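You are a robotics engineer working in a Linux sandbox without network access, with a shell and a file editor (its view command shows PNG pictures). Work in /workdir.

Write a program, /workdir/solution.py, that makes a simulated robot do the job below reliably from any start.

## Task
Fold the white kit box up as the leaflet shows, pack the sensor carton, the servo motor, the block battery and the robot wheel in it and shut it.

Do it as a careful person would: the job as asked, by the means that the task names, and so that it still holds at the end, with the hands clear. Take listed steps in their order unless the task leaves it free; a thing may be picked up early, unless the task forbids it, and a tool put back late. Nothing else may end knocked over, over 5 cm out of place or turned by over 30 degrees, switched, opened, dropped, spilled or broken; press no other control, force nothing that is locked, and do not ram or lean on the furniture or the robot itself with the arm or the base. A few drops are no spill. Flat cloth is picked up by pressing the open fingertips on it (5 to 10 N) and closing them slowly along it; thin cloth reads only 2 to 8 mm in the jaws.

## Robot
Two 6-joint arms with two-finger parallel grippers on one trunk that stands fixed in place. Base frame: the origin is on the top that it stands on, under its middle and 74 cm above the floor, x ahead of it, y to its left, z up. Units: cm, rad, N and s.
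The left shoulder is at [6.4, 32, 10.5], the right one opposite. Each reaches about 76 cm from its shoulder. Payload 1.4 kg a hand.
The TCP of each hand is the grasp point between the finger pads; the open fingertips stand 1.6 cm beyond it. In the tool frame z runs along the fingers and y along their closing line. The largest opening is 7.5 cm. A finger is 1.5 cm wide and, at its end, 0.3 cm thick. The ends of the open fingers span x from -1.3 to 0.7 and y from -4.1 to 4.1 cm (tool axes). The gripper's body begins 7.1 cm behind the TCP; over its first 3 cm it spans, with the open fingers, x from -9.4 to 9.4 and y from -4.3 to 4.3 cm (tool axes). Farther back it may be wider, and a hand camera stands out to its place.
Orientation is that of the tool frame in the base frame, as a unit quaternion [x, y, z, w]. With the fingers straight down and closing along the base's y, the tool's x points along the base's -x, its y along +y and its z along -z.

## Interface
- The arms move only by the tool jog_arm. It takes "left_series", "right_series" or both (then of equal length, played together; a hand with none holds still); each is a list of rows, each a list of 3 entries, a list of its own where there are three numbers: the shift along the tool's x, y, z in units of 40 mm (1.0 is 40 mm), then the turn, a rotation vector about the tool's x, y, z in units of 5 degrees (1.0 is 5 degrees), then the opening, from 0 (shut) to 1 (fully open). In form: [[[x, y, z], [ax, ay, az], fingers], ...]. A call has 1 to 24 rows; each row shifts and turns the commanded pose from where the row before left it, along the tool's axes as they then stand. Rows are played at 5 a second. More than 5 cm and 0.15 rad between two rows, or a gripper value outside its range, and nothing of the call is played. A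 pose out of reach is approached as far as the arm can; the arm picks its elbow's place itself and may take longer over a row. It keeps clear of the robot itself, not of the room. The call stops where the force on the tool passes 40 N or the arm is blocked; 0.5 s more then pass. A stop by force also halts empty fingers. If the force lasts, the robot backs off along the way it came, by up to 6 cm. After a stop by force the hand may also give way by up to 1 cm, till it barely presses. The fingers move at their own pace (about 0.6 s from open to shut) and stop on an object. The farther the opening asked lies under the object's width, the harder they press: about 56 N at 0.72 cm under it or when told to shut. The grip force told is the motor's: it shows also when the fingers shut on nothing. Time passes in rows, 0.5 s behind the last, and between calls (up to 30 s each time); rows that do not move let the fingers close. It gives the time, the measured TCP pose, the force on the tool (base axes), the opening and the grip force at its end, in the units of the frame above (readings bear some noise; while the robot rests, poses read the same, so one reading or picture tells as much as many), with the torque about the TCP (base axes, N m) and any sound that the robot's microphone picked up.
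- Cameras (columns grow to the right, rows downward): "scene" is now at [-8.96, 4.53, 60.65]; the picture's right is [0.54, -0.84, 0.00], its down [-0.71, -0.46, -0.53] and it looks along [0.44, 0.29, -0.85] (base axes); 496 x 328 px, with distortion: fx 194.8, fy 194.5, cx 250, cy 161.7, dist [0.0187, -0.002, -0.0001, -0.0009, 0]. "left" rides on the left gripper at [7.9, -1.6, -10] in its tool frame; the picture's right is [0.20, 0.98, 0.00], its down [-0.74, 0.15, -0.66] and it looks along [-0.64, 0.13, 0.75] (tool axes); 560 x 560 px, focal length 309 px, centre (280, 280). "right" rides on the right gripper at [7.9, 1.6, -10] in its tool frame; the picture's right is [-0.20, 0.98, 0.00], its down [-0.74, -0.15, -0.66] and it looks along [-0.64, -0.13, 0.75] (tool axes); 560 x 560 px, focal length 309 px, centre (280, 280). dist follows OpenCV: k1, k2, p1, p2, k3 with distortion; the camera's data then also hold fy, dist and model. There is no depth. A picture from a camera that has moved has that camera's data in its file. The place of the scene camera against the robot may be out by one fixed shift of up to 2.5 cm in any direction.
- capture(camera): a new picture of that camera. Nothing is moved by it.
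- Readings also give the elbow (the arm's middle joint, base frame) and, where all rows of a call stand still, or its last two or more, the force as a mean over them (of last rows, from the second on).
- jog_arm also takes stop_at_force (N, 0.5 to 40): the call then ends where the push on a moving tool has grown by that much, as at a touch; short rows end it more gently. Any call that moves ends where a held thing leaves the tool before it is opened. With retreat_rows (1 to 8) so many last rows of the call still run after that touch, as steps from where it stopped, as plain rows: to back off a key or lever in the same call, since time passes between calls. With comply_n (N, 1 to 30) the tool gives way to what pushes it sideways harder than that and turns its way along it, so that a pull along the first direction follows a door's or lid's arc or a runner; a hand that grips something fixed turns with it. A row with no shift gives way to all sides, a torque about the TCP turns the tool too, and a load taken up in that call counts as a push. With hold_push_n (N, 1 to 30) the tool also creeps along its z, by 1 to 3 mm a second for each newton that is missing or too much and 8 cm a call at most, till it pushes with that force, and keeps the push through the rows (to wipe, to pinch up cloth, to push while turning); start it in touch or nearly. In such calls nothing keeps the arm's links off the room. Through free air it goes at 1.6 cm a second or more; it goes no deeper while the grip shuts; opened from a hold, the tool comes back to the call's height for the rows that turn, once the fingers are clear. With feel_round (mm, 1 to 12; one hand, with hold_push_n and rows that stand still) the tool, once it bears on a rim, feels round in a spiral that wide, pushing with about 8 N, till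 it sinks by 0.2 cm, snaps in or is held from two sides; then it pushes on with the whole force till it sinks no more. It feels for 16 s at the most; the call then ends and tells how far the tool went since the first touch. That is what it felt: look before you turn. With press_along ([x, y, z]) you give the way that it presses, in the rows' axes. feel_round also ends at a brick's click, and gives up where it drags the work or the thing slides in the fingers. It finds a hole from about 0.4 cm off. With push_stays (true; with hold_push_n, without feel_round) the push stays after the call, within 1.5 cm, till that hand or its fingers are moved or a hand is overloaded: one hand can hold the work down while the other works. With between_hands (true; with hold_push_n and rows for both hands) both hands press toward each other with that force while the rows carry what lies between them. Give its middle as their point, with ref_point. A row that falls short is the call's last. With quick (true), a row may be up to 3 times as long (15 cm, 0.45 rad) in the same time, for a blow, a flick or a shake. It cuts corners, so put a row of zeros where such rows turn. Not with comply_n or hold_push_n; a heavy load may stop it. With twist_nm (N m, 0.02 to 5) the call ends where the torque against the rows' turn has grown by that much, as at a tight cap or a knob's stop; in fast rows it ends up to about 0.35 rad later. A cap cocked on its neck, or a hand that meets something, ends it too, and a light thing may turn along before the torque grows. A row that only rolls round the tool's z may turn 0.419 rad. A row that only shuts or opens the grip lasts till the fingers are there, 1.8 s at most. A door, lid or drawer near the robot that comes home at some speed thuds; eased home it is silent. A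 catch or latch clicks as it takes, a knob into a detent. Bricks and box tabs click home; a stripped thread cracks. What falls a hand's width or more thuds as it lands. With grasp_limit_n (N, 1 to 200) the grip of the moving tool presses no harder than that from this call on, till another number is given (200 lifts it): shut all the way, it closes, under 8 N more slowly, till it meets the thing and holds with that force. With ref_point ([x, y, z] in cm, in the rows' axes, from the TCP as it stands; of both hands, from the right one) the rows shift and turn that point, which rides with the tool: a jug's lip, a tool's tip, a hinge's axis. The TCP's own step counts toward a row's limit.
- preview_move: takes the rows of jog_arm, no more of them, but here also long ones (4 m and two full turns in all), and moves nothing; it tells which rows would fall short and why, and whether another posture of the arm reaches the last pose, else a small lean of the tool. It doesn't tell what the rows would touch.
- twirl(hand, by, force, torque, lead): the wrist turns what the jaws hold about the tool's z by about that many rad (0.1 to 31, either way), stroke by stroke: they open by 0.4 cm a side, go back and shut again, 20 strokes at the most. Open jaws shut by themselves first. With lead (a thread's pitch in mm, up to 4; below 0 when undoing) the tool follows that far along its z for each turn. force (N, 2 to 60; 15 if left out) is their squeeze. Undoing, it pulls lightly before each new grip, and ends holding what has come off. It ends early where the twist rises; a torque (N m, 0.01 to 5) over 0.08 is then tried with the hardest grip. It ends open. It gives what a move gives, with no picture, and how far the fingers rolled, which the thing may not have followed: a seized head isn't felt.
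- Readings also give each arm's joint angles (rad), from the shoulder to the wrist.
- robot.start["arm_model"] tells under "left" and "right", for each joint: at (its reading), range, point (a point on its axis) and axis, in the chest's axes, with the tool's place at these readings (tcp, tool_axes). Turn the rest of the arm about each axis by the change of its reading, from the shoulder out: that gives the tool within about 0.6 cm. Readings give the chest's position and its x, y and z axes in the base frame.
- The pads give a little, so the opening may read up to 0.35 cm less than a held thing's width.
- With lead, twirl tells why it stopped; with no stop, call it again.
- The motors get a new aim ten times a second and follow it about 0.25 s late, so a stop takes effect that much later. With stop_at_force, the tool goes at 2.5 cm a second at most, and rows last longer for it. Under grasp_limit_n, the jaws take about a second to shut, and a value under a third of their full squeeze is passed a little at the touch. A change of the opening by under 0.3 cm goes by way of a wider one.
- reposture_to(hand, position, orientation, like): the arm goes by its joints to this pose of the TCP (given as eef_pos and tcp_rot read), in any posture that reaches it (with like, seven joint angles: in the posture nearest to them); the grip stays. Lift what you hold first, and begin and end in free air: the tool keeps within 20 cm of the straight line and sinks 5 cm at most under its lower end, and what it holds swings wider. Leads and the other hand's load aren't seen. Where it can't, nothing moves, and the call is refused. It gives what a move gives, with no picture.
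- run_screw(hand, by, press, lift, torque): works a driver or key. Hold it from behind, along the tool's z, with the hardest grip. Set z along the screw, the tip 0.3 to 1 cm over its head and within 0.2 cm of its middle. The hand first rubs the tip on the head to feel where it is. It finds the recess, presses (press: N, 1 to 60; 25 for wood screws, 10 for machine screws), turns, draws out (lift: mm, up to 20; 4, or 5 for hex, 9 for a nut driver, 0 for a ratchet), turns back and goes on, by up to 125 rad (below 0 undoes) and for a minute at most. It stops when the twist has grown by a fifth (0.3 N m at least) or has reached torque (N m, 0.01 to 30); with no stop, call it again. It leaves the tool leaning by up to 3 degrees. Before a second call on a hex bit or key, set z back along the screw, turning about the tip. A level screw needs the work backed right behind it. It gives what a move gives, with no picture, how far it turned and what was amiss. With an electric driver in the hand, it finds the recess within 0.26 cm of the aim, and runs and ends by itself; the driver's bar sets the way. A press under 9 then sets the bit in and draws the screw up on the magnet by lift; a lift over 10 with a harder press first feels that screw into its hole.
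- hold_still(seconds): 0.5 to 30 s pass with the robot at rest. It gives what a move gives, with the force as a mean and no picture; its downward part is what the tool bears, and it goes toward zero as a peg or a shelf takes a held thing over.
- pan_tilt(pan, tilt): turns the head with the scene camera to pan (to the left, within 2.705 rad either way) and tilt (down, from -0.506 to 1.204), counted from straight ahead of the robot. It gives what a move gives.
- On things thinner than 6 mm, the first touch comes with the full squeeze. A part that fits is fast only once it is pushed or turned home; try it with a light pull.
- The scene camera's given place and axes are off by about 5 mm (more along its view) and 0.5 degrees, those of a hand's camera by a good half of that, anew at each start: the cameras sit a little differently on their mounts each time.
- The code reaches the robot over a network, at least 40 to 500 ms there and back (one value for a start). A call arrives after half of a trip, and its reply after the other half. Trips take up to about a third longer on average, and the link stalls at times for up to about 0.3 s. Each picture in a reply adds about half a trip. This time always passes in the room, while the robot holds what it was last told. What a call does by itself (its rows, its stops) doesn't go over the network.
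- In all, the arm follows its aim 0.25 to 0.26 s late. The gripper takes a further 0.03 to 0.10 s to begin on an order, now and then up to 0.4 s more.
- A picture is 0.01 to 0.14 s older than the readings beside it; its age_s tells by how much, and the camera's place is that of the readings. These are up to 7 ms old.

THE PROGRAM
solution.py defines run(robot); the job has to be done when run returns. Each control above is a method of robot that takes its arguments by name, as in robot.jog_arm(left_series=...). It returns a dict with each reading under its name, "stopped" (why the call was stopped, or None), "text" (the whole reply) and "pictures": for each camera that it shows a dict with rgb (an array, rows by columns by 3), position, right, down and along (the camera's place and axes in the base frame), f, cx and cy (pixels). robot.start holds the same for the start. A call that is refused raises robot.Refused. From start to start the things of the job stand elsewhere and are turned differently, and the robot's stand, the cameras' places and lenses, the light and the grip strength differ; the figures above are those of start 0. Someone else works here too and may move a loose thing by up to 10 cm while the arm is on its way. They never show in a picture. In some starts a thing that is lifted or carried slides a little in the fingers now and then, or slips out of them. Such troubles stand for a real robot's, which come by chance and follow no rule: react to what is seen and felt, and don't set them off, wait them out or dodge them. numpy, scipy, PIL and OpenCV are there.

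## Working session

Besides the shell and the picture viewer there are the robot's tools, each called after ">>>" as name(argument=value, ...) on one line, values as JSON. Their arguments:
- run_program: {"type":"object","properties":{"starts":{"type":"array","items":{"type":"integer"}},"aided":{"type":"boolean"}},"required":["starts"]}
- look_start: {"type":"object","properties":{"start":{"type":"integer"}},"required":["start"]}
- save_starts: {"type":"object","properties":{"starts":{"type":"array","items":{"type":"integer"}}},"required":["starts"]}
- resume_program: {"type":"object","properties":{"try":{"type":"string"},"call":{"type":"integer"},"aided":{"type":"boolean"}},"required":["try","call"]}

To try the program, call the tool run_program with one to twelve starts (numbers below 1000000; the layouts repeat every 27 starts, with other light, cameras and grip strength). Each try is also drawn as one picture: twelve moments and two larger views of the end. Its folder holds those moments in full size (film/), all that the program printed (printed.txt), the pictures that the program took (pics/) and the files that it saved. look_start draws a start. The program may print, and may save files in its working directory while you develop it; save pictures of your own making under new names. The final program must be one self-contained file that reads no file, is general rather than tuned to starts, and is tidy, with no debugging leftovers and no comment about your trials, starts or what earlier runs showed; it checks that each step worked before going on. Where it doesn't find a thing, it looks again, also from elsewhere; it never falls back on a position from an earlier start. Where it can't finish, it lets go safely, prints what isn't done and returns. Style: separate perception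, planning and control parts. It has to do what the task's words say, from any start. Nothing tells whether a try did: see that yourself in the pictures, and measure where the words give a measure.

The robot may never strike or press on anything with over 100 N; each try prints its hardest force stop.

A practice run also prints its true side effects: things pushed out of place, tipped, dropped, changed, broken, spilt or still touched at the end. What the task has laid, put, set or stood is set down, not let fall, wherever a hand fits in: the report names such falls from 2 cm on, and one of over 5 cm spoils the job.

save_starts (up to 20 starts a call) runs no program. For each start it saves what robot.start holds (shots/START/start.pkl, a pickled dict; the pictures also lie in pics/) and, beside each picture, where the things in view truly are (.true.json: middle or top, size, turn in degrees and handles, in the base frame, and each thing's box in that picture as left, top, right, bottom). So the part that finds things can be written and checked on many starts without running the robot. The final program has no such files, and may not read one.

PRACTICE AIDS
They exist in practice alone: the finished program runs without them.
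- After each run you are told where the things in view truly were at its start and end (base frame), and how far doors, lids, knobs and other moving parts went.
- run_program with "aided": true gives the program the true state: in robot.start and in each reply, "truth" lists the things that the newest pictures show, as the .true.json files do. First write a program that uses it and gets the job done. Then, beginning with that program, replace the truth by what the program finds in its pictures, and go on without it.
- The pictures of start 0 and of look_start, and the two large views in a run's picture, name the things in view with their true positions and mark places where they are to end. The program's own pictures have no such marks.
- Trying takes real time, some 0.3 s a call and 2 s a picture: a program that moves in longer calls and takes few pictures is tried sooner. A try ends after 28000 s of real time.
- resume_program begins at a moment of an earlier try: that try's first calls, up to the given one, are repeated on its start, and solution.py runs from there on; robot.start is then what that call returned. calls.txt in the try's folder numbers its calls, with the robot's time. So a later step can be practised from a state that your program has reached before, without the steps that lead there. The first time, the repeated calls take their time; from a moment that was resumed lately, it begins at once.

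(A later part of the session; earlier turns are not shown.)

```bash
cd /workdir; cat src/e_job.py
```

```text
# ======================================================================================================
# The job
# ======================================================================================================

class Failed(Exception):
    pass


class Changed(Exception):
    """A look has shown that things are not as a plan took them to be."""


class Job:
    MOST_TIME = 4000

    def __init__(self, robot):
        self.robot, self.estimate = robot, Estimate()
        self.arms, self.room = Arms(robot, self.estimate), Room(self.estimate)
        self.planner = Planner(self.estimate, self.room)
        self.holding, self.parts, self.packed, self.tray = {}, {}, set(), None
        self.lifts, self.tries = collections.Counter(), collections.Counter()
        self.task = self.choice = None

    @property
    def angles(self):
        return self.estimate.angles

    def note(self, tag, hand=None):
        pass

    # --- looking with the head ---

    def head_views(self, pans, tilt=1.0):
        views = []
        for pan in np.clip(pans, -2.7, 2.7):
            self.robot.pan_tilt(pan=float(pan), tilt=tilt)
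            views.append(View(self.robot.capture(camera='scene')['pictures']['scene']))
            hide_robot(views[-1], [self.balls(hand) for hand in HANDS])
        return views

    def views_of(self, place, offsets=(-0.5, 0.5)):
        return self.head_views(np.arctan2(place[1], place[0] + 16) + np.array(offsets))

    def scan_room(self):
        """Finds the table, the walls, the blank, the leaflet and the tray; where one does not show, again with the arms drawn in."""
        views = self.head_views(np.linspace(2.4, -2.4, 7))
        edges = table_edges(views)
        self.room.furnish(edges, [beyond(edge, edges, views) for edge in edges])
        for tilt in (1.1, 0.9, None):
            (box, box_shows), (tray, tray_shows) = find_box(views, self.angles, edges), find_tray(views, edges)
            self.estimate.place_box(box, 1.0, 0.03)
            self.place_tray(tray)
            for view in views:
                view.hide(set_at(np.vstack([panel.outline for panel in PANELS.values()]) @ np.eye(2, 3), box))
            leaflet, leaflet_shows = find_leaflet(views, edges)
            if leaflet_shows > 0.3:
                self.room.solids['leaflet'] = Solid(leaflet + unit(leaflet - leaflet.mean(0)))
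            self.note('room %s box %s %.2f tray %s %.2f leaflet %s %.2f' % (edges[:, 2].round(), box * [1, 1, 57.3], box_shows, tray[:2], tray_shows, leaflet.mean(0)[:2], leaflet_shows))
            if box_shows > 0.5 and tray_shows > 0.4:
                return
            if tilt:
                self.park_both()
                views = self.head_views(np.linspace(-2, 2, 6), tilt)
        raise Failed('the flat box or the tray is nowhere to be seen')

    def place_tray(self, pose):
        self.tray, self.room.solids['tray'] = pose, Solid(set_at(block(TRAY_SIZE + [1, 1, 1.2]), pose))

    def check_tray(self, views):
        pose, shows = find_tray(views, self.room.table_edges, self.tray)
        if shows > 0.5:
            self.place_tray(pose)

    def refind_box(self):
        """Seeks the box with the head camera; where it does not show clearly, again with the arms drawn in."""
        for least in (0.6, 0.3):
            pose, shows = find_box(self.views_of(self.estimate.origin), self.angles, self.room.table_edges, self.estimate.x[36:])
            self.note('refind %s %.2f' % (pose * [1, 1, 57.3], shows))
            if shows > least:
                self.planner.forgive()
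                return self.estimate.place_box(pose, 1.0, 0.05)
            self.park_both()

    # --- looking with the hands ---

    def balls(self, hand):
        return arm_balls(hand, self.arms.joints(hand), self.arms.width(hand))

    def hand_view(self, hand):
        view, (p, R) = View(self.robot.capture(camera=hand)['pictures'][hand]), self.arms.pose(hand)
        view.stated = copy.copy(view)
        self.estimate.correct(view, hand, self.arms.joints(hand))
        hide_own_hand(view, p, R, self.arms.width(hand))
        hide_robot(view, [self.balls(OTHER[hand])])
        if hand in self.arms.carrying:
            view.hide(p + block((5.5, self.arms.width(hand), 2.4)) @ R.T)
        return view

    def look(self, hand):
        """Fits the box in a new picture: True if it matches, False if not, None if too little of it is in view."""
        self.view, q = self.hand_view(hand), self.arms.joints(hand)
        seen = self.estimate.fit_box(self.view, hand, q)
        if seen is False:
            self.estimate.box_may_have_moved(1.8, 0.1)
            seen = self.estimate.fit_box(self.view, hand, q)
        return seen

    def confirm(self, hand, hinges=()):
        """Makes sure, just before a hand goes to the card, that the box and these hinges are as planned."""
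        pose, angle = self.estimate.x[36:].copy(), sum(self.angles[name] for name in hinges)
        if self.look(hand) is False:
            raise Changed('the box is not where it was')
        if Moves.apart(pose, self.estimate.x[36:]) > 2.5 or abs(sum(self.angles[name] for name in hinges) - angle) > 9:
            raise Changed('the box has moved')

    def survey(self, hand, hinges=()):
        """Looks at the box from where its place and these hinges show best, and from elsewhere till they are sure."""
        sure = {name: 7.5 if name == 'inner wall' else 4 for name in hinges if name != 'wall top'}
        matches = 0
        for tried in range(5):
            if tried == 3 and OTHER[hand] not in self.arms.carrying:
                self.park_both()
                hand = OTHER[hand]
            q = self.planner.viewpoint(hand, hinges, self.arms.goal[hand], self.balls(OTHER[hand]), tried > 0)
            if q is not None:
                with contextlib.suppress(Blocked):
                    self.go_to(hand, q, 0.0)
            seen = self.look(hand)
            matches += bool(seen)
            if seen and (matches > 1 or all(self.estimate.angle_spread[name] < limit for name, limit in sure.items())):
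                return
            if not seen and tried and not matches:
                self.refind_box()
        if not matches:
            raise Failed('the box does not show as it should')

    def calibrate(self, hand):
        """Learns an arm's errors from views of the flat box, and its camera's seat from where the open fingers show."""
        greys = []
        for q in self.planner.calibration_postures(hand, self.balls(OTHER[hand])):
            with contextlib.suppress(Blocked):
                self.go_to(hand, q, FULL_OPENING)
                if self.look(hand) is False:
                    self.refind_box()
                    self.go_to(hand, q, FULL_OPENING)
                    self.look(hand)
                greys.append(self.view.rgb.mean(2))
                stated = self.view.stated, *self.arms.read_pose(hand)
        error = camera_seat_error(np.percentile(greys, 70, axis=0).astype(np.float32), *stated) if greys else None
        if error is not None:
            self.estimate.camera_seat[hand] = error
        self.park(hand)

    def overlook(self, place, elsewhere=False):
        """A view from above of this place with the nearer hand's camera, or with the other's; None if neither gets there."""
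        for hand in sorted(HANDS, key=lambda hand: -SIDE[hand] * place[1]):
            self.park(OTHER[hand])
            q = self.planner.overlook(hand, place * [1, 1, 0], self.arms.goal[hand], self.balls(OTHER[hand]), elsewhere)
            if q is not None:
                with contextlib.suppress(Blocked):
                    self.go_to(hand, q, 0.0)
                    return self.hand_view(hand)
        return None

    def see_part(self, view, name):
        """The place and the yaw of a part in a hand's view, or None."""
        near = spot_part([view], name, self.room.table_edges)
        if near is not None:
            place, yaw, overlap = fit_part(view, name, near)
            self.note('see %s %s %.0f %.2f' % (name, place[:2], np.degrees(yaw), overlap))
            if overlap > 0.5:
                return place, yaw
        return None

    def find_parts(self, names, places):
        """Looks for these parts at these places, then all over the table, and then at these places from elsewhere."""
        def look_at(place, elsewhere=False):
            view = self.overlook(place, elsewhere) if place is not None and missing else None
            for name in list(missing) if view else ():
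                if found := self.see_part(view, name):
                    self.parts[name] = Part(name, *found)
                    missing.remove(name)

        missing = list(names)
        for place in places:
            look_at(place)
        if missing:
            self.park_both()
            views = self.head_views((-1.6, -0.8, 0, 0.8, 1.6))
            self.check_tray(views)
            for name in list(missing):
                look_at(spot_part(views, name, self.room.table_edges))
        for place in places * 2:
            look_at(place, True)
        return missing

    # --- moving ---

    def on_box(self, stops):
        return [stop.seen_from(self.estimate.origin, self.estimate.heading) for stop in stops]

    def here(self, hand):
        p, R = self.estimate.true_pose(hand, self.arms.goal[hand])
        heading = self.estimate.heading
        return Stop((p - self.estimate.origin) @ heading, heading.T @ R, self.arms.opening[hand], np.zeros(3))

    def follow(self, hand, stops, grip_limit=None):
        self.arms.follow({hand: self.on_box(stops)}, grip_limit)

    def glide(self, hand, stops, step=1.5):
        self.follow(hand, through([self.here(hand)] + stops, step))

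    def steer(self, hand, stops):
        """Pushes card along an arc of stops. The aim stays just ahead of the hand, and the force grows till the card gives."""
        places, offset, share, at = np.array([stop.place for stop in stops]), np.zeros(3), 1.0, 0
        ahead = unit(np.gradient(places, axis=0))
        for _ in stops:
            part = stops[at + 1:at + 3]
            self.follow(hand, [stop.but(place=stop.place + offset, force=share * stop.force) for stop in part])
            lag, give = (vector @ self.estimate.heading for vector in self.arms.lag_and_give(hand, *self.on_box(part[-1:])))
            errors = places - (part[-1].place - lag)
            at = np.linalg.norm(errors[max(at - 2, 0):at + 6], axis=1).argmin() + max(at - 2, 0)
            self.note('steer %d/%d %.1f %s' % (at, len(stops), share, offset.round(1)), hand)
            if at > len(stops) - 3:
                break
            share = np.clip(share + lag @ ahead[at] / (abs(give @ ahead[at]) + 1), 0.4, 2.2)
            offset = np.clip(0.9 * offset + 0.7 * (errors[at] - ahead[at] * (errors[at] @ ahead[at])), -1.5, 1.5)
        self.follow(hand, [stops[-1].but(place=stops[-1].place + offset, force=9 * unit(stops[-1].force))] * 2)

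    def go_to(self, hand, q, opening):
        self.let_go(hand)
        width, margin = max(opening, self.arms.width(hand)), 2
        if hand in self.arms.carrying:
            width, margin, opening = FULL_OPENING, 2.6, self.arms.opening[hand]
        for _ in range(2):
            way = self.room.route(hand, self.arms.goal[hand], q, width, self.balls(OTHER[hand]), margin)
            if way is not None:
                return self.arms.travel(hand, way, opening)
            if OTHER[hand] in self.holding or q is PARKED:
                break
            self.park(OTHER[hand])
        raise Blocked(f'no free way for the {hand} arm')

    def fly(self, hand, stop):
        stop, = self.on_box([stop])
        self.go_to(hand, within_limits(hand, self.estimate.joints_for(hand, stop.tcp, stop.axes)), stop.opening)

    def park(self, hand):
        if np.abs(PARKED - self.arms.goal[hand]).max() > 0.01:
            self.go_to(hand, PARKED, self.arms.opening[hand])

    def park_both(self):
        for hand in sorted(HANDS, key=lambda hand: hand in self.holding):
            with contextlib.suppress(Blocked):
                self.park(hand)
        for hand in HANDS:
            self.park(hand)

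    def hold(self, hand, stop):
        now = self.holding.get(hand)
        if now is None or not np.allclose(now.tcp, stop.tcp) or not np.allclose(now.axes, stop.axes):
            self.let_go(OTHER[hand])
            self.park(OTHER[hand])
            self.planner.bad_holds.append((hand, stop.place))
            self.fly(hand, way_into(stop)[0])
            self.planner.bad_holds.pop()
            self.confirm(hand)
            self.planner.bad_holds.append((hand, stop.place))
            self.glide(hand, way_into(stop)[1:])
            self.planner.bad_holds.pop()
        elif not np.allclose(now.force, stop.force):
            self.follow(hand, between(now, stop))
        self.holding[hand] = stop

    def let_go(self, hand):
        stop = self.holding.pop(hand, None)
        if stop is not None:
            self.follow(hand, through(way_into(stop)[::-1], 2))

    def withdraw(self):
        """Gets both hands off the card after a move has gone wrong."""
        for hand in sorted(HANDS, key=lambda hand: hand in self.holding):
            self.holding.pop(hand, None)
            for _ in range(3):
                now, width = self.here(hand), self.arms.width(hand)
                free = now.but(opening=min(width + 2.5, FULL_OPENING) if width > 0.15 and hand not in self.arms.carrying else now.opening)
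                try:
                    if now.place[2] < 9:
                        self.follow(hand, [now.but(opening=free.opening)] * 3 + between(free, from_above(free, 9)), 200)
                    break
                except Blocked:
                    with contextlib.suppress(Blocked):
                        self.arms.retrace(hand)
        self.estimate.box_may_have_moved(0.6, 0.04)

    def begin(self, task):
        """Picks a hand and an option for a task, sets the other hand, and brings the first one to the card."""
        worth, choice = self.planner.choose(task)
        if choice is None:
            raise Changed('the hands do not reach it')
        hand, option, hold = choice
        self.choice, self.task = (worth, hand, option), task
        self.planner.distrust(task, hand, option, task.retry_cost)
        if hold is None:
            self.let_go(hand)
            self.park(OTHER[hand])
        else:
            self.hold(OTHER[hand], hold)
        approach, *legs = task.legs(*option)
        self.fly(hand, approach[0])
        self.confirm(hand, [name for name in task.outcome if name not in WALLS or name == task.name])
        self.glide(hand, approach)
        self.arms.settle(hand)
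        self.note('ready', hand)
        return hand, legs

    def end(self, hand, leave, expected):
        self.follow(hand, leave, 200)
        self.estimate.box_may_have_moved(0.3, 0.01)
        for name, (angle, spread) in expected.items():
< truncated lines 323-331 >
...ner.choose(task)[0] > -0.3:
                break
        hand, (grip, carry, leave) = self.begin(task)
        self.follow(hand, grip, 40)
        self.note('gripped', hand)
        self.follow(hand, carry)
        self.follow(hand, leave, 200)
        self.estimate.x[36:] += self.estimate.heading @ task.poses[-1]
        self.planner.forgive()
        self.estimate.box_may_have_moved(0.6, 0.04)
        self.estimate.expect(self.choice[2][0], 88, 4)
        self.survey(hand)
        self.note('slid', hand)

    def make_room(self, tasks):
        """Slides the box to where the first of these tasks, and as many as can be of the next ones, can be done."""
        if self.planner.worth_at(tasks[:1]):
            return
        self.check_tray(self.views_of(self.tray, (0,)))
        moves, best, tried = Moves(self.estimate, self.room), (0, None), 0
        for tried, node in enumerate(itertools.islice(moves.promising(tasks), 60)):
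            worths = self.planner.worth_at(tasks, moves.poses[node])
            merit = len(worths) + max(min(worths, default=0), -1.5) / 2
            best = max(best, (merit, node), key=lambda pair: pair[0])
            if best[0] > len(tasks) + 0.25 - tried / 15 and best[1] is not None:
                break
        goal = best[1]
        self.note('goal %s %.1f %d' % (goal and moves.poses[goal] * [1, 1, 57.3], best[0], tried))
        if goal is None:
            self.planner.lenience += 0.7
            return
        for _ in range(6):
            self.slide(moves.way_to(goal))
            moves = Moves(self.estimate, self.room)
            if moves.apart(moves.now, moves.poses[goal]) < 1.5:
                return

    # --- folding ---

    def lift_edge(self, task):
        task.press, task.squeeze, task.dip = task.EFFORTS[self.lifts[task.name] % len(task.EFFORTS)]
        self.lifts[task.name] += 1
        hand, (down, touch, firm, lift, leave) = self.begin(task)
        self.follow(hand, down)
        self.follow(hand, touch, 10)
        self.follow(hand, firm)
        self.follow(hand, firm[-1:], task.squeeze)
        self.note('touch', hand)
        self.follow(hand, lift)
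        self.note('lifted', hand)
        self.end(hand, leave, task.outcome)

    def bend(self, task):
        """Follows a task's arc, and keeps the card bent for a while so that it springs back less."""
        hand, (*closer, arc, leave) = self.begin(task)
        for leg in closer:
            self.follow(hand, leg)
        (self.steer if closer else self.follow)(hand, arc)
        self.note('bent', hand)
        if task.dwell:
            self.arms.wait(task.dwell)
            self.note('held', hand)
        self.end(hand, leave, task.outcome)

    def square(self, task):
        hand, (grip, _, leave) = self.begin(task)
        self.follow(hand, grip * 3, 40)
        self.arms.wait(4)
        self.note('gripped', hand)
        self.end(hand, leave, task.outcome)

    def roll_front(self, task):
        hand, (arc, shut) = self.begin(task)
        option, clicks = self.choice[2], self.arms.clicks
        self.follow(hand, arc)
        self.note('bent', hand)
        self.follow(hand, shut * 2, 200)
        self.note('shut', hand)
        pinch = shut[0]
        for _ in range(3):
            if self.arms.clicks > clicks or not 0.6 < self.arms.width(hand) < 1.6:
                break
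            pinch = self.latch_front(hand, pinch, task.sequel(hand, option))
        latched = self.arms.clicks > clicks
        free = pinch.but(opening=3.0 if latched else FULL_OPENING)
        self.end(hand, [free] * 3 + between(free, from_above(free, 8), 2),
                 task.outcome if latched else {'front wall': (55, 15), 'wall top': (30, 15), 'inner wall': (65, 15)})

    def latch_front(self, hand, pinch, task):
        """Presses the wall top down with the other hand; the pinch is eased meanwhile, so that the inner wall can sink."""
        other, clicks = OTHER[hand], self.arms.clicks
        self.let_go(other)
        self.park(other)
        choice = self.planner.choose(task)[1]
        if choice is None:
            return pinch
        better, (hover, over, above, last, press) = task.pinch(*choice[1]), way_into(choice[2])
        if not np.allclose(better.axes, pinch.axes):
            self.follow(hand, [pinch.but(opening=2.0)] * 2 + between(pinch.but(opening=2.0), better.but(opening=2.0), 0.7))
            self.follow(hand, [better] * 3)
        self.holding[hand], eased = better, better.but(opening=self.arms.width(hand) + 0.4)
        self.fly(other, hover)
        self.glide(other, [over, above])
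        self.arms.settle(other)
        self.follow(other, [last])
        self.note('top', other)
        for force in (12, 22, 28):
            press = press.but(force=-force * (Z + 0.2 * X))
            self.follow(other, between(last, press))
            last = press
            if force > 20:
                rocked = better.but(axes=turn(Y, -0.2) @ better.axes)
                self.follow(hand, [eased] * 3 + [better] * 3)
                self.note('eased', hand)
                if force > 25 and self.arms.clicks < clicks + 2:
                    self.follow(hand, between(better, rocked, 1, 0.04) + [rocked.but(opening=eased.opening)] * 2 + [eased] * 2 + [better] * 3)
                    self.note('rocked', hand)
        self.holding = {other: press}
        self.park(other)
        return better

    def lift_lid(self, task):
        hand, (grip, lift, leave) = self.begin(task)
        self.follow(hand, grip, 15)
        self.follow(hand, lift)
        self.note('bent', hand)
        self.end(hand, leave, task.outcome)

    def shut_lid(self, task):
        hand, (arc, lower, press, leave) = self.begin(task)
        self.follow(hand, arc)
        self.arms.wait(task.dwell)
        self.note('bent', hand)
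        self.park(OTHER[hand])
        self.note('alone', hand)
        self.follow(hand, lower)
        self.note('lowered', hand)
        self.follow(hand, press)
        self.note('pressed', hand)
        self.end(hand, leave, task.outcome)

    def perform(self, task):
        actions = {EdgeLift: self.lift_edge, Overbend: self.bend, EarFold: self.bend, Square: self.square,
                   FrontRoll: self.roll_front, LidLift: self.lift_lid, LidSwing: self.bend, LidShut: self.shut_lid}
        actions[type(task)](task)

    def attempt(self, action, *arguments):
        """Does an action; where an arm is stopped on the way or things have changed, it frees the hands and looks at the box anew."""
        if self.arms.reading['time'] > self.MOST_TIME:
            raise Failed('it takes too long')
        self.task, self.choice = None, (0, 'left', None)
        try:
            action(*arguments)
        except (Blocked, Changed) as trouble:
            self.note('BLOCKED ' + str(trouble)[:80])
            doubtful = self.task.outcome if self.task else {}
            if isinstance(trouble, Blocked):
                if self.task:
                    self.planner.distrust(self.task, *self.choice[1:], 0.8)
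                for name in doubtful:
                    self.estimate.expect(name, self.angles[name], 12)
                self.withdraw()
            with contextlib.suppress(Blocked):
                self.put_back()
                self.survey(self.choice[1], doubtful)

    def fold_up(self, stages):
        """Does what is left of these stages, always the earliest first, moving the box where the hands do not reach."""
        moves, last = 0, None
        while due := [(i, name) for i, (names, kinds) in enumerate(stages) for name in names
                      if any(kind.due(self.angles, name, self.tries[kinds, name]) for kind in kinds)]:
            stage, name = due[0]
            plans = [list(itertools.islice(agenda(self.angles, stages[stage:], name, self.tries), 4)) for i, name in due if i == stage]
            tasks = next((plan for plan in plans if self.planner.worth_at(plan[:1])), None)
            name, kinds = (tasks or plans[0])[0].name, stages[stage][1]
            self.tries[kinds, name] += bool(tasks)
            moves = 0 if tasks else moves + 1
            if self.tries[kinds, name] > 5 * len(kinds) + 2 or moves > 6:
                raise Failed(f'the {name if isinstance(name, str) else name[0]} ' + ('does not stay folded' if tasks else 'is out of reach'))
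            self.note(f'== {type(tasks[0]).__name__ if tasks else "move"} {name}')
            if tasks:
                self.attempt(self.perform, tasks[0])
                if (kinds, name) != last:
                    self.planner.lenience, last = 0.0, (kinds, name)
            else:
                self.attempt(self.make_room, plans[0])

    # --- packing ---

    def pack_all(self):
        """Packs the parts in their order, and looks into the box at the end to see that all lie right."""
        last_seen = dict.fromkeys(PARTS, self.tray)
        for _ in range(30):
            name = next((name for name in PARTS if name not in self.packed), None)
            if name is None and self.check_packed():
                return
            if name is not None:
                if name not in self.parts:
                    unknown = [other for other in PARTS if other not in self.parts and other not in self.packed]
                    self.attempt(self.find_parts, unknown, [last_seen[name]] + [self.estimate.origin] * (last_seen[name] is not self.tray))
                if name in self.parts:
                    last_seen[name] = self.parts[name].place
                    self.note('== pack ' + name)
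                    self.attempt(self.pack, name)
        raise Failed('not all parts lie in the box')

    def check_packed(self):
        self.parts, self.packed = {}, set()
        self.attempt(self.find_parts, PARTS, [self.estimate.origin])
        self.packed = {name for name, part in self.parts.items() if part.packed(self.estimate.origin, self.estimate.heading)}
        self.parts = {name: part for name, part in self.parts.items() if name not in self.packed}
        return len(self.packed) == len(PARTS)

    def pack(self, name):
        """Takes a part up and sets it down in the box, or first moves the box to where that can be done."""
        part = self.parts[name]
        if part.packed(self.estimate.origin, self.estimate.heading) and np.linalg.norm(self.on_table(part.slot) - part.place) < 1.2:
            return self.packed.add(self.parts.pop(name).name)
        others = [other for other in self.parts.values() if other is not part]
        tasks = [Pack(self.angles, part, hand, self.planner.grips(hand, part, others)) for hand in HANDS]
        (worth, choice), task = max(((self.planner.choose(task), task) for task in tasks), key=lambda pair: (pair[0][0], len(pair[1].options)))
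        if not task.options:
            raise Failed(f'the {name} is out of reach')
        if choice is None:
            return self.make_room([task])
        hand, option = choice[:2]
        self.choice, self.task = (worth, hand, option), task
        self.let_go(hand)
        self.park(OTHER[hand])
        if self.take(hand, part, option):
            self.set_down(hand, task, option)
            self.packed.add(name)

    def on_table(self, spot):
        return self.estimate.origin + self.estimate.heading @ [*spot, CARD]

    def take(self, hand, part, option):
        """Takes a part up, unless a last look shows that it lies otherwise than planned."""
        self.fly(hand, from_above(self.at_part(part, option), 9))
        found = self.see_part(self.hand_view(hand), part.name)
        del self.parts[part.name]
        if found is None:
            return False
        moved, (part, turned) = np.linalg.norm(found[0] - part.place), part.seen_at(*found)
        if moved > 2.5 or turned > 0.25:
            self.parts[part.name] = part
            return False
        grip = self.at_part(part, option)
        self.glide(hand, [from_above(grip, 5), grip.shifted(2.2 * Z)])
        self.arms.settle(hand)
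        self.glide(hand, [grip], 0.7)
        self.note('ready', hand)
        shut = grip.but(opening=part.across(option[0]) - 1.4)
        self.follow(hand, [shut] * 3, 25)
        self.note('taken', hand)
        if abs(self.arms.width(hand) + 0.2 - part.across(option[0])) > 0.65:
            raise Blocked(f'the {part.name} is not between the fingers')
        self.arms.carrying[hand] = part, option
        self.glide(hand, [from_above(shut, Pack.HEIGHT)])
        return True

    def set_down(self, hand, task, option):
        (approach, down, leave), width = task.legs(*option), self.arms.width(hand)
        self.fly(hand, approach[0])
        self.confirm(hand)
        self.glide(hand, approach)
        self.arms.settle(hand)
        if self.arms.width(hand) < width - 0.7:
            self.arms.carrying.clear()
            raise Blocked(f'the {task.name} has slipped out')
        self.follow(hand, down)
        self.note('down', hand)
        self.arms.carrying.clear()
        self.follow(hand, leave[:-1] + between(*leave[-2:], 1.5), 200)

    def put_back(self):
        """Sets what a hand still carries down where it was taken."""
        for hand, (part, option) in list(self.arms.carrying.items()):
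            free = self.at_part(part, option)
            shut = free.but(opening=self.arms.opening[hand])
            self.fly(hand, from_above(shut, Pack.HEIGHT))
            self.glide(hand, [shut.shifted(Z), shut], 1)
            self.arms.carrying.clear()
            self.follow(hand, [free] * 3 + between(free, from_above(free, 9), 1.5), 200)

    def at_part(self, part, option):
        heading = self.estimate.heading
        return part.grip(*option[:2]).seen_from((part.place - self.estimate.origin) @ heading, heading.T @ part.axes)

    # --- the whole job ---

    def shut(self):
        """Shuts the lid, and sees that it stays shut with the hands clear."""
        while True:
            self.fold_up([STAGES[4], LAST_STAGE])
            self.park_both()
            self.arms.wait(10)
            self.estimate.expect('lid', self.angles['lid'], 6)
            self.survey(self.choice[1], ['lid'])
            if not LidShut.due(self.angles, 'lid', 0):
                return

    def prepare(self):
        self.scan_room()
        self.park_both()
        for hand in sorted(HANDS, key=lambda hand: -SIDE[hand] * self.estimate.origin[1]):
            self.calibrate(hand)

    def carry_out(self):
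        steps = [('find the things', self.prepare), ('fold the box up', lambda: self.fold_up(STAGES)),
                 ('pack the parts', self.pack_all), ('shut the lid', self.shut)]
        try:
            while steps:
                steps[0][1]()
                del steps[0]
        except (Failed, Blocked) as trouble:
            print(f'Not done: {", ".join(name for name, _ in steps)} ({trouble}).')
            self.withdraw()
        for clear in (self.put_back, self.park_both):
            with contextlib.suppress(Blocked):
                clear()
```

```bash
cd /workdir; sed -n 318,335p src/e_job.py; cat src/b_zscene.py
```

```text
    def end(self, hand, leave, expected):
        self.follow(hand, leave, 200)
        self.estimate.box_may_have_moved(0.3, 0.01)
        for name, (angle, spread) in expected.items():
            self.estimate.expect(name, angle, spread)
        self.survey(hand, expected)
        self.note('left', hand)

    def slide(self, way):
        """Slides the box along a way, or along as much of it as one grip allows."""
        for count in np.unique(np.linspace(len(way), 1, 7).astype(int))[::-1]:
            task = Slide(self.angles, way[:count])
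            if self.planner.choose(task)[0] > -0.3:
                break
        hand, (grip, carry, leave) = self.begin(task)
        self.follow(hand, grip, 40)
        self.note('gripped', hand)


# ------------------------------------------------------------------------------------------------------
# The table and what stands on it, as the head camera shows them
# ------------------------------------------------------------------------------------------------------

TABLE_HEIGHT = 74
TRAY_SIZE, TRAY_FLOOR = np.array([20, 19.5, 1.2]), 0.4
LEAFLET = np.array([(9.65, -21, 0), (9.65, 21, 0), (0, 21, 26.5), (0, -21, 26.5), (-9.65, -21, 0), (-9.65, 21, 0)])
HUES = {'sensor carton': (23, 11), 'servo motor': (220, 30), 'block battery': (358, 13), 'robot wheel': (48, 12), 'tray': (130, 45)}


def look_up(view, image, points):
    """An image's values where these points show; NaN where they do not."""
    local = (points - view.position) @ view.axes
    pixels = view.pixels(local)
    values = nearest(image, pixels)
    values[~view.sees(pixels) | (local[..., 2] < 3)] = np.nan
    return values


def coloured(view, name):
    """Where a picture has the colour of this thing, with the cast of the light taken out."""
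    rgb = cv2.GaussianBlur(view.rgb.astype(np.float32), (0, 0), 0.6) + 3
    plain = rgb[(rgb[..., 1] < 1.1 * rgb[..., 0]) & (rgb[..., 1] > 45) & (rgb[..., 0] < 250)]
    cast = plain / plain[:, 1:2]
    cast = np.median(cast[cast[:, 2] >= np.percentile(cast[:, 2], 60)], 0)
    hue, saturation, value = cv2.split(cv2.cvtColor((rgb / cast).astype(np.float32), cv2.COLOR_RGB2HSV))
    middle, reach = HUES[name]
    return (abs((hue - middle + 180) % 360 - 180) < reach) & (saturation > (0.25 if name == 'tray' else 0.5)) & (value > 28) & (view.hidden == 0)


def ground_grid(x, y, step):
    return np.stack(np.meshgrid(np.arange(*x, step), np.arange(*y, step), [0.0], indexing='ij'), -1)[:, :, 0]


def table_edges(views):
    """The four edges of the table, each as a, b, c with a x + b y + c the distance inside it."""
    grid = ground_grid((-110, 111), (-110, 111), 1.0)
    tints_and_brightness = np.array([[1, 1, 0], [0, -1, 1], [-1, 0, 0]])
    top = np.ma.median(np.ma.masked_invalid([look_up(view, log_colours(view, 1.0), grid) @ tints_and_brightness for view in views]), 0)
    under_robot = top[(abs(grid[..., 0] - 8) < 12) & (abs(grid[..., 1]) < 34) & ~top.mask[..., 0]].data
    offset = (top - np.median(under_robot[under_robot[:, 0] < np.median(under_robot[:, 0])], 0)).filled(0)
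    gain = np.clip(1.6 - np.linalg.norm(offset[..., :2], axis=-1) / 0.07, -0.6, offset[..., 2] < 0.3) * ~top.mask[..., 0] - 0.15

    def best_sides(degrees):
        sums = cv2.integral(cv2.warpAffine(gain, cv2.getRotationMatrix2D((110, 110), -degrees, 1), gain.shape))
        sides = np.array([100, 125, 90, 130])
        for k in [0, 1, 2, 3] * 3:
            tried = np.tile(sides, (105, 1))
            tried[:, k] = 114 + np.arange(105) if k % 2 else 106 - np.arange(105)
            totals = sums[tried[:, 1], tried[:, 3]] - sums[tried[:, 0], tried[:, 3]] - sums[tried[:, 1], tried[:, 2]] + sums[tried[:, 0], tried[:, 2]]
            sides = tried[totals.argmax()]
        return totals.max(), degrees, sides - 110.5

    _, degrees, sides = max(map(best_sides, np.arange(-45.0, 45.0)), key=lambda found: found[0])
    return np.array([np.r_[sign * level(degrees + quarter)[:2], -sign * side] for sign, quarter, side in zip((1, -1, 1, -1), (0, 0, 90, 90), sides)])


def beyond(edge, edges, views):
    """Whether a 'wall', a 'bench' or the 'floor' lies beyond an edge of the table, told by parallax."""
    grid = ground_grid((-120, 121), (-120, 121), 1.0).reshape(-1, 3)
    inside = grid[:, :2] @ edges[:, :2].T + edges[:, 2]
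    strip = grid[(abs(grid[:, :2] @ edge[:2] + edge[2] + 19) < 15) & (np.sort(inside, 1)[:, 1] > 5)]
    details = [(log_colours(view, 1.5) - log_colours(view, 5)).mean(2) for view in views]
    planes = {'wall': [(np.r_[edge[:2], 0], edge[2] + gap) for gap in (-2, 1, 4)], 'bench': [(Z, 0), (Z, -4)], 'floor': [(Z, TABLE_HEIGHT)]}

    def agreement(normal, offset):
        pairs = []
        for a, b in itertools.permutations(range(len(views)), 2):
            eye = views[a].position
            points = eye - (strip - eye) * ((eye @ normal + offset) / ((strip - eye) @ normal))[:, None]
            pairs.append([look_up(views[a], details[a], strip), look_up(views[b], details[b], points)])
        pairs = np.tanh(np.hstack(pairs) / 0.02)
        pairs = pairs[:, np.isfinite(pairs).all(0)]
        return np.corrcoef(pairs)[0, 1] if pairs.shape[1] > 500 else 0

    scores = {kind: max(agreement(*plane) for plane in options) for kind, options in planes.items()}
    scores['wall'] = max(scores['wall'] + 0.1, 0.3)
    return max(scores, key=scores.get)


def outline(corners, spacing):
    """Points round a flat convex polygon, and the ways out of it."""
    rows = []
    for a, b in zip(corners, np.roll(corners, -1, 0)):
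        n, along = max(round(np.linalg.norm(b - a) / spacing), 1), unit(b - a)
        out = a - corners.mean(0)
        rows += [(a + (b - a) * (k + 0.5) / n, unit(out - along * (out @ along))) for k in range(n)]
    return np.swapaxes(rows, 0, 1)


def silhouette(angles, eye):
    """Points round the box where, seen from the eye, the table shows beside it, and the ways out there."""
    placed = fold(angles)
    points, ways = np.hstack([outline(PANELS[name].outline @ R[:, :2].T + t + CARD / 2 * R[:, 2], 2.5) for name, (R, t) in placed.items()])
    normals = np.vstack([[R[:, 2]] * outline(PANELS[name].outline, 2.5).shape[1] for name, (R, _) in placed.items()])
    ray = unit(points - eye)
    along = np.cross(normals, ways)
    across = unit(np.cross(ray, along))
    ways = np.where(abs(normals[:, 2:]) > 0.9, ways, across * np.sign((across * ways).sum(1))[:, None])
    behind = [eye + (points + gap * ways - eye) * 1.6 for gap in (-0.8, 0.4, 1.2)]
    keep = covered(behind[0], eye, placed) & ~covered(behind[1], eye, placed) & ~covered(behind[2], eye, placed)
    return points[keep], ways[keep]


def match_outline(views, images, points, ways, poses):
    """The pose (x, y, heading), near one of these, at which the images fall most clearly across an outline; and how clearly, up to 1."""
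    rng = np.random.default_rng(0)

    def scores(poses, gap, stride):
        pairs = np.array([points - gap * ways, points + gap * ways])[:, None, ::stride]
        placed = pairs @ np.swapaxes(turn(Z, poses[:, 2]), 1, 2) + (poses * [1, 1, 0])[:, None]
        falls = np.tanh([np.subtract(*look_up(view, image, placed)) for view, image in zip(views, images)])
        seen = np.isfinite(falls).sum(0)
        return (np.nansum(falls, 0) / np.maximum(seen, 1)).mean(1)

    stride = max(len(points) // 30, 1)
    poses = poses[np.argsort(-np.concatenate([scores(chunk, 2.0, stride) for chunk in np.array_split(poses, len(poses) // 1000 + 1)]))]
    for keep, gap, spread in ((60, 1.5, 1.0), (20, 1.0, 0.6), (6, 0.7, 0.3), (2, 0.6, 0.15)):
        tried = poses[:keep, None] + rng.normal(0, spread, (keep, 40, 3)) * [1, 1, 0.06] * (np.arange(40) > 0)[:, None]
        values = scores(tried.reshape(-1, 3), gap, 1).reshape(keep, -1)
        order = np.argsort(-values.max(1))
        poses = tried[order, values.argmax(1)[order]]
    return poses[0], values.max()


def poses_on(edges, x, y, headings, margin, step=2.5):
    places = ground_grid(x, y, step).reshape(-1, 3)
    places = places[(places[:, :2] @ edges[:, :2].T + edges[:, 2]).min(1) > margin]
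    return (places[:, None] + np.outer(np.radians(headings), Z)).reshape(-1, 3)


def brightness(views):
    return [log_colours(view, 1.0).mean(2) / 0.15 for view in views]


def find_box(views, angles, edges, near=None):
    """The box's pose and how clearly it shows: anywhere before the robot, or near a pose where it was."""
    if near is None:
        poses, eye = poses_on(edges, (2, 50), (-45, 46), np.arange(0, 360, 7.5), 0), 60 * Z
    else:
        poses = poses_on(edges, near[0] + np.array([-15, 16]), near[1] + np.array([-15, 16]), np.degrees(near[2]) + np.arange(-48, 49, 6), -5, 2.0)
        eye = (views[0].position - near * [1, 1, 0]) @ turn(Z, near[2])
    return match_outline(views, brightness(views), *silhouette(angles, eye), poses)


def find_leaflet(views, edges):
    """The corners of the leaflet, which stands like a tent, and how clearly it shows."""
    points, ways = outline(LEAFLET[:4], 4.0)
    foot = points[points[:, 2] == 0]
    points, ways = np.vstack([points[len(foot):], foot, foot + Y]), np.vstack([ways[len(foot):], [X] * 2 * len(foot)])
    poses = poses_on(edges, (-70, 90), (-90, 90), np.arange(0, 360, 7.5), 3, 3.0)
    poses = poses[(turn(Z, poses[:, 2])[:, :2, 0] * unit(poses[:, :2])).sum(1) < 0.2]
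    pose, clarity = match_outline(views, brightness(views), points, ways, poses)
    return set_at(LEAFLET, pose), clarity


def set_at(points, pose):
    return points @ turn(Z, pose[2]).T + pose * [1, 1, 0]


def block(size, middle=(0, 0)):
    return np.array(list(itertools.product((-0.5, 0.5), (-0.5, 0.5), (0, 1)))) * size + [*middle, 0]


def find_tray(views, edges, near=None):
    """The tray's pose and how clearly it shows."""
    images = [cv2.GaussianBlur(3 * coloured(view, 'tray').astype(np.float32), (0, 0), 1.0) for view in views]
    x, y = ((-30, 80), (-95, 95)) if near is None else near[:2, None] + [-14, 15]
    return match_outline(views, images, *outline(block(TRAY_SIZE)[[1, 3, 7, 5]], 2.5), poses_on(edges, x, y, np.arange(0, 90, 10), 5))


# ------------------------------------------------------------------------------------------------------
# The parts
# ------------------------------------------------------------------------------------------------------

# What has the part's colour, as convex bodies in the part's own frame.
LOOKS = {'sensor carton': [block((5.4, 3.6, 1.8))], 'servo motor': [block((3.95, 3.5, 2), (0, -0.3)), block((5.3, 0.3, 2), (0, 0.55))],
         'block battery': [block((3.25, 2.55, 1.7), (-0.6, 0))], 'robot wheel': [np.array([1.65 * level(a) + 1.8 * Z for a in range(0, 360, 20)])]}


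def filled(mask, gap):
    mask = cv2.morphologyEx(mask.astype(np.uint8), cv2.MORPH_CLOSE, np.ones((gap, gap)))
    return cv2.drawContours(mask, cv2.findContours(mask, cv2.RETR_EXTERNAL, cv2.CHAIN_APPROX_SIMPLE)[0], -1, 1, -1)


def spot_part(views, name, edges):
    """Roughly where a part's colour shows on the table, or None."""
    grid, layers = ground_grid((-30, 80), (-95, 95), 0.5), []
    for view in views:
        layers.append(look_up(view, filled(coloured(view, name), 3).astype(np.float32), grid + 2 * Z))
    share = np.nansum(layers, 0) / np.maximum(np.isfinite(layers).sum(0), 1) * ((grid[..., :2] @ edges[:, :2].T + edges[:, 2]).min(-1) > 2)
    share = cv2.GaussianBlur(share, (0, 0), 2.5) - 1.2 * cv2.GaussianBlur(share, (0, 0), 9)
    return grid.reshape(-1, 3)[share.argmax()] + TRAY_FLOOR * Z if share.max() > 0.15 else None


def fit_part(view, name, near):
    """The place and the yaw of a part that stands near this place, and the share of its picture that this explains."""
    colour = cv2.morphologyEx(coloured(view, name).astype(np.uint8), cv2.MORPH_OPEN, np.ones((3, 3)))
    around = view.project(near + block((9, 9, 2)))
    low, high = np.clip([around.min(0), around.max(0)], 0, view.size).astype(int)
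    crop = np.s_[low[1]:high[1], low[0]:high[0]]
    if not colour[crop].any():
        return near, 0.0, 0.0
    labels = cv2.connectedComponents(filled(colour[crop], 7))[1]
    seen, shown = labels == np.bincount(labels.ravel())[1:].argmax() + 1, view.hidden[crop] == 0

    def overlap(pose):
        drawn = np.zeros(seen.shape, np.uint8)
        for body in LOOKS[name]:
            pixels = view.project(body @ turn(Z, pose[2]).T + [*pose[:2], near[2]]) - low
            cv2.fillConvexPoly(drawn, cv2.convexHull((16 * pixels).astype(np.int32)), 1, shift=4)
        return (drawn & seen).sum() / max(((drawn & shown) | seen).sum(), 0.7 * drawn.sum(), 1)

    def climb(pose):
        for size in (0.6, 0.6, 0.3, 0.3, 0.15, 0.15, 0.07, 0.04):
            for step in np.diag([size, size, size / 2]):
                pose = max((pose, pose + step, pose - step), key=overlap)
        return pose

    pose = max((climb(np.r_[near[:2], yaw]) for yaw in np.arange(0, 6.2, np.pi / 4)), key=overlap)
    place, axes = np.r_[pose[:2], near[2]], turn(Z, pose[2])
    if name == 'block battery':
        cap, foot = nearest(log_colours(view, 1.5).max(2), view.project(place + np.array([(1.6, 0, 1.7), (-2.8, 0, 1.7)]) @ axes.T))
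        if foot < cap:
            return place - 1.2 * axes[:, 0], pose[2] + np.pi, overlap(pose)
    return place, pose[2], overlap(pose)
```

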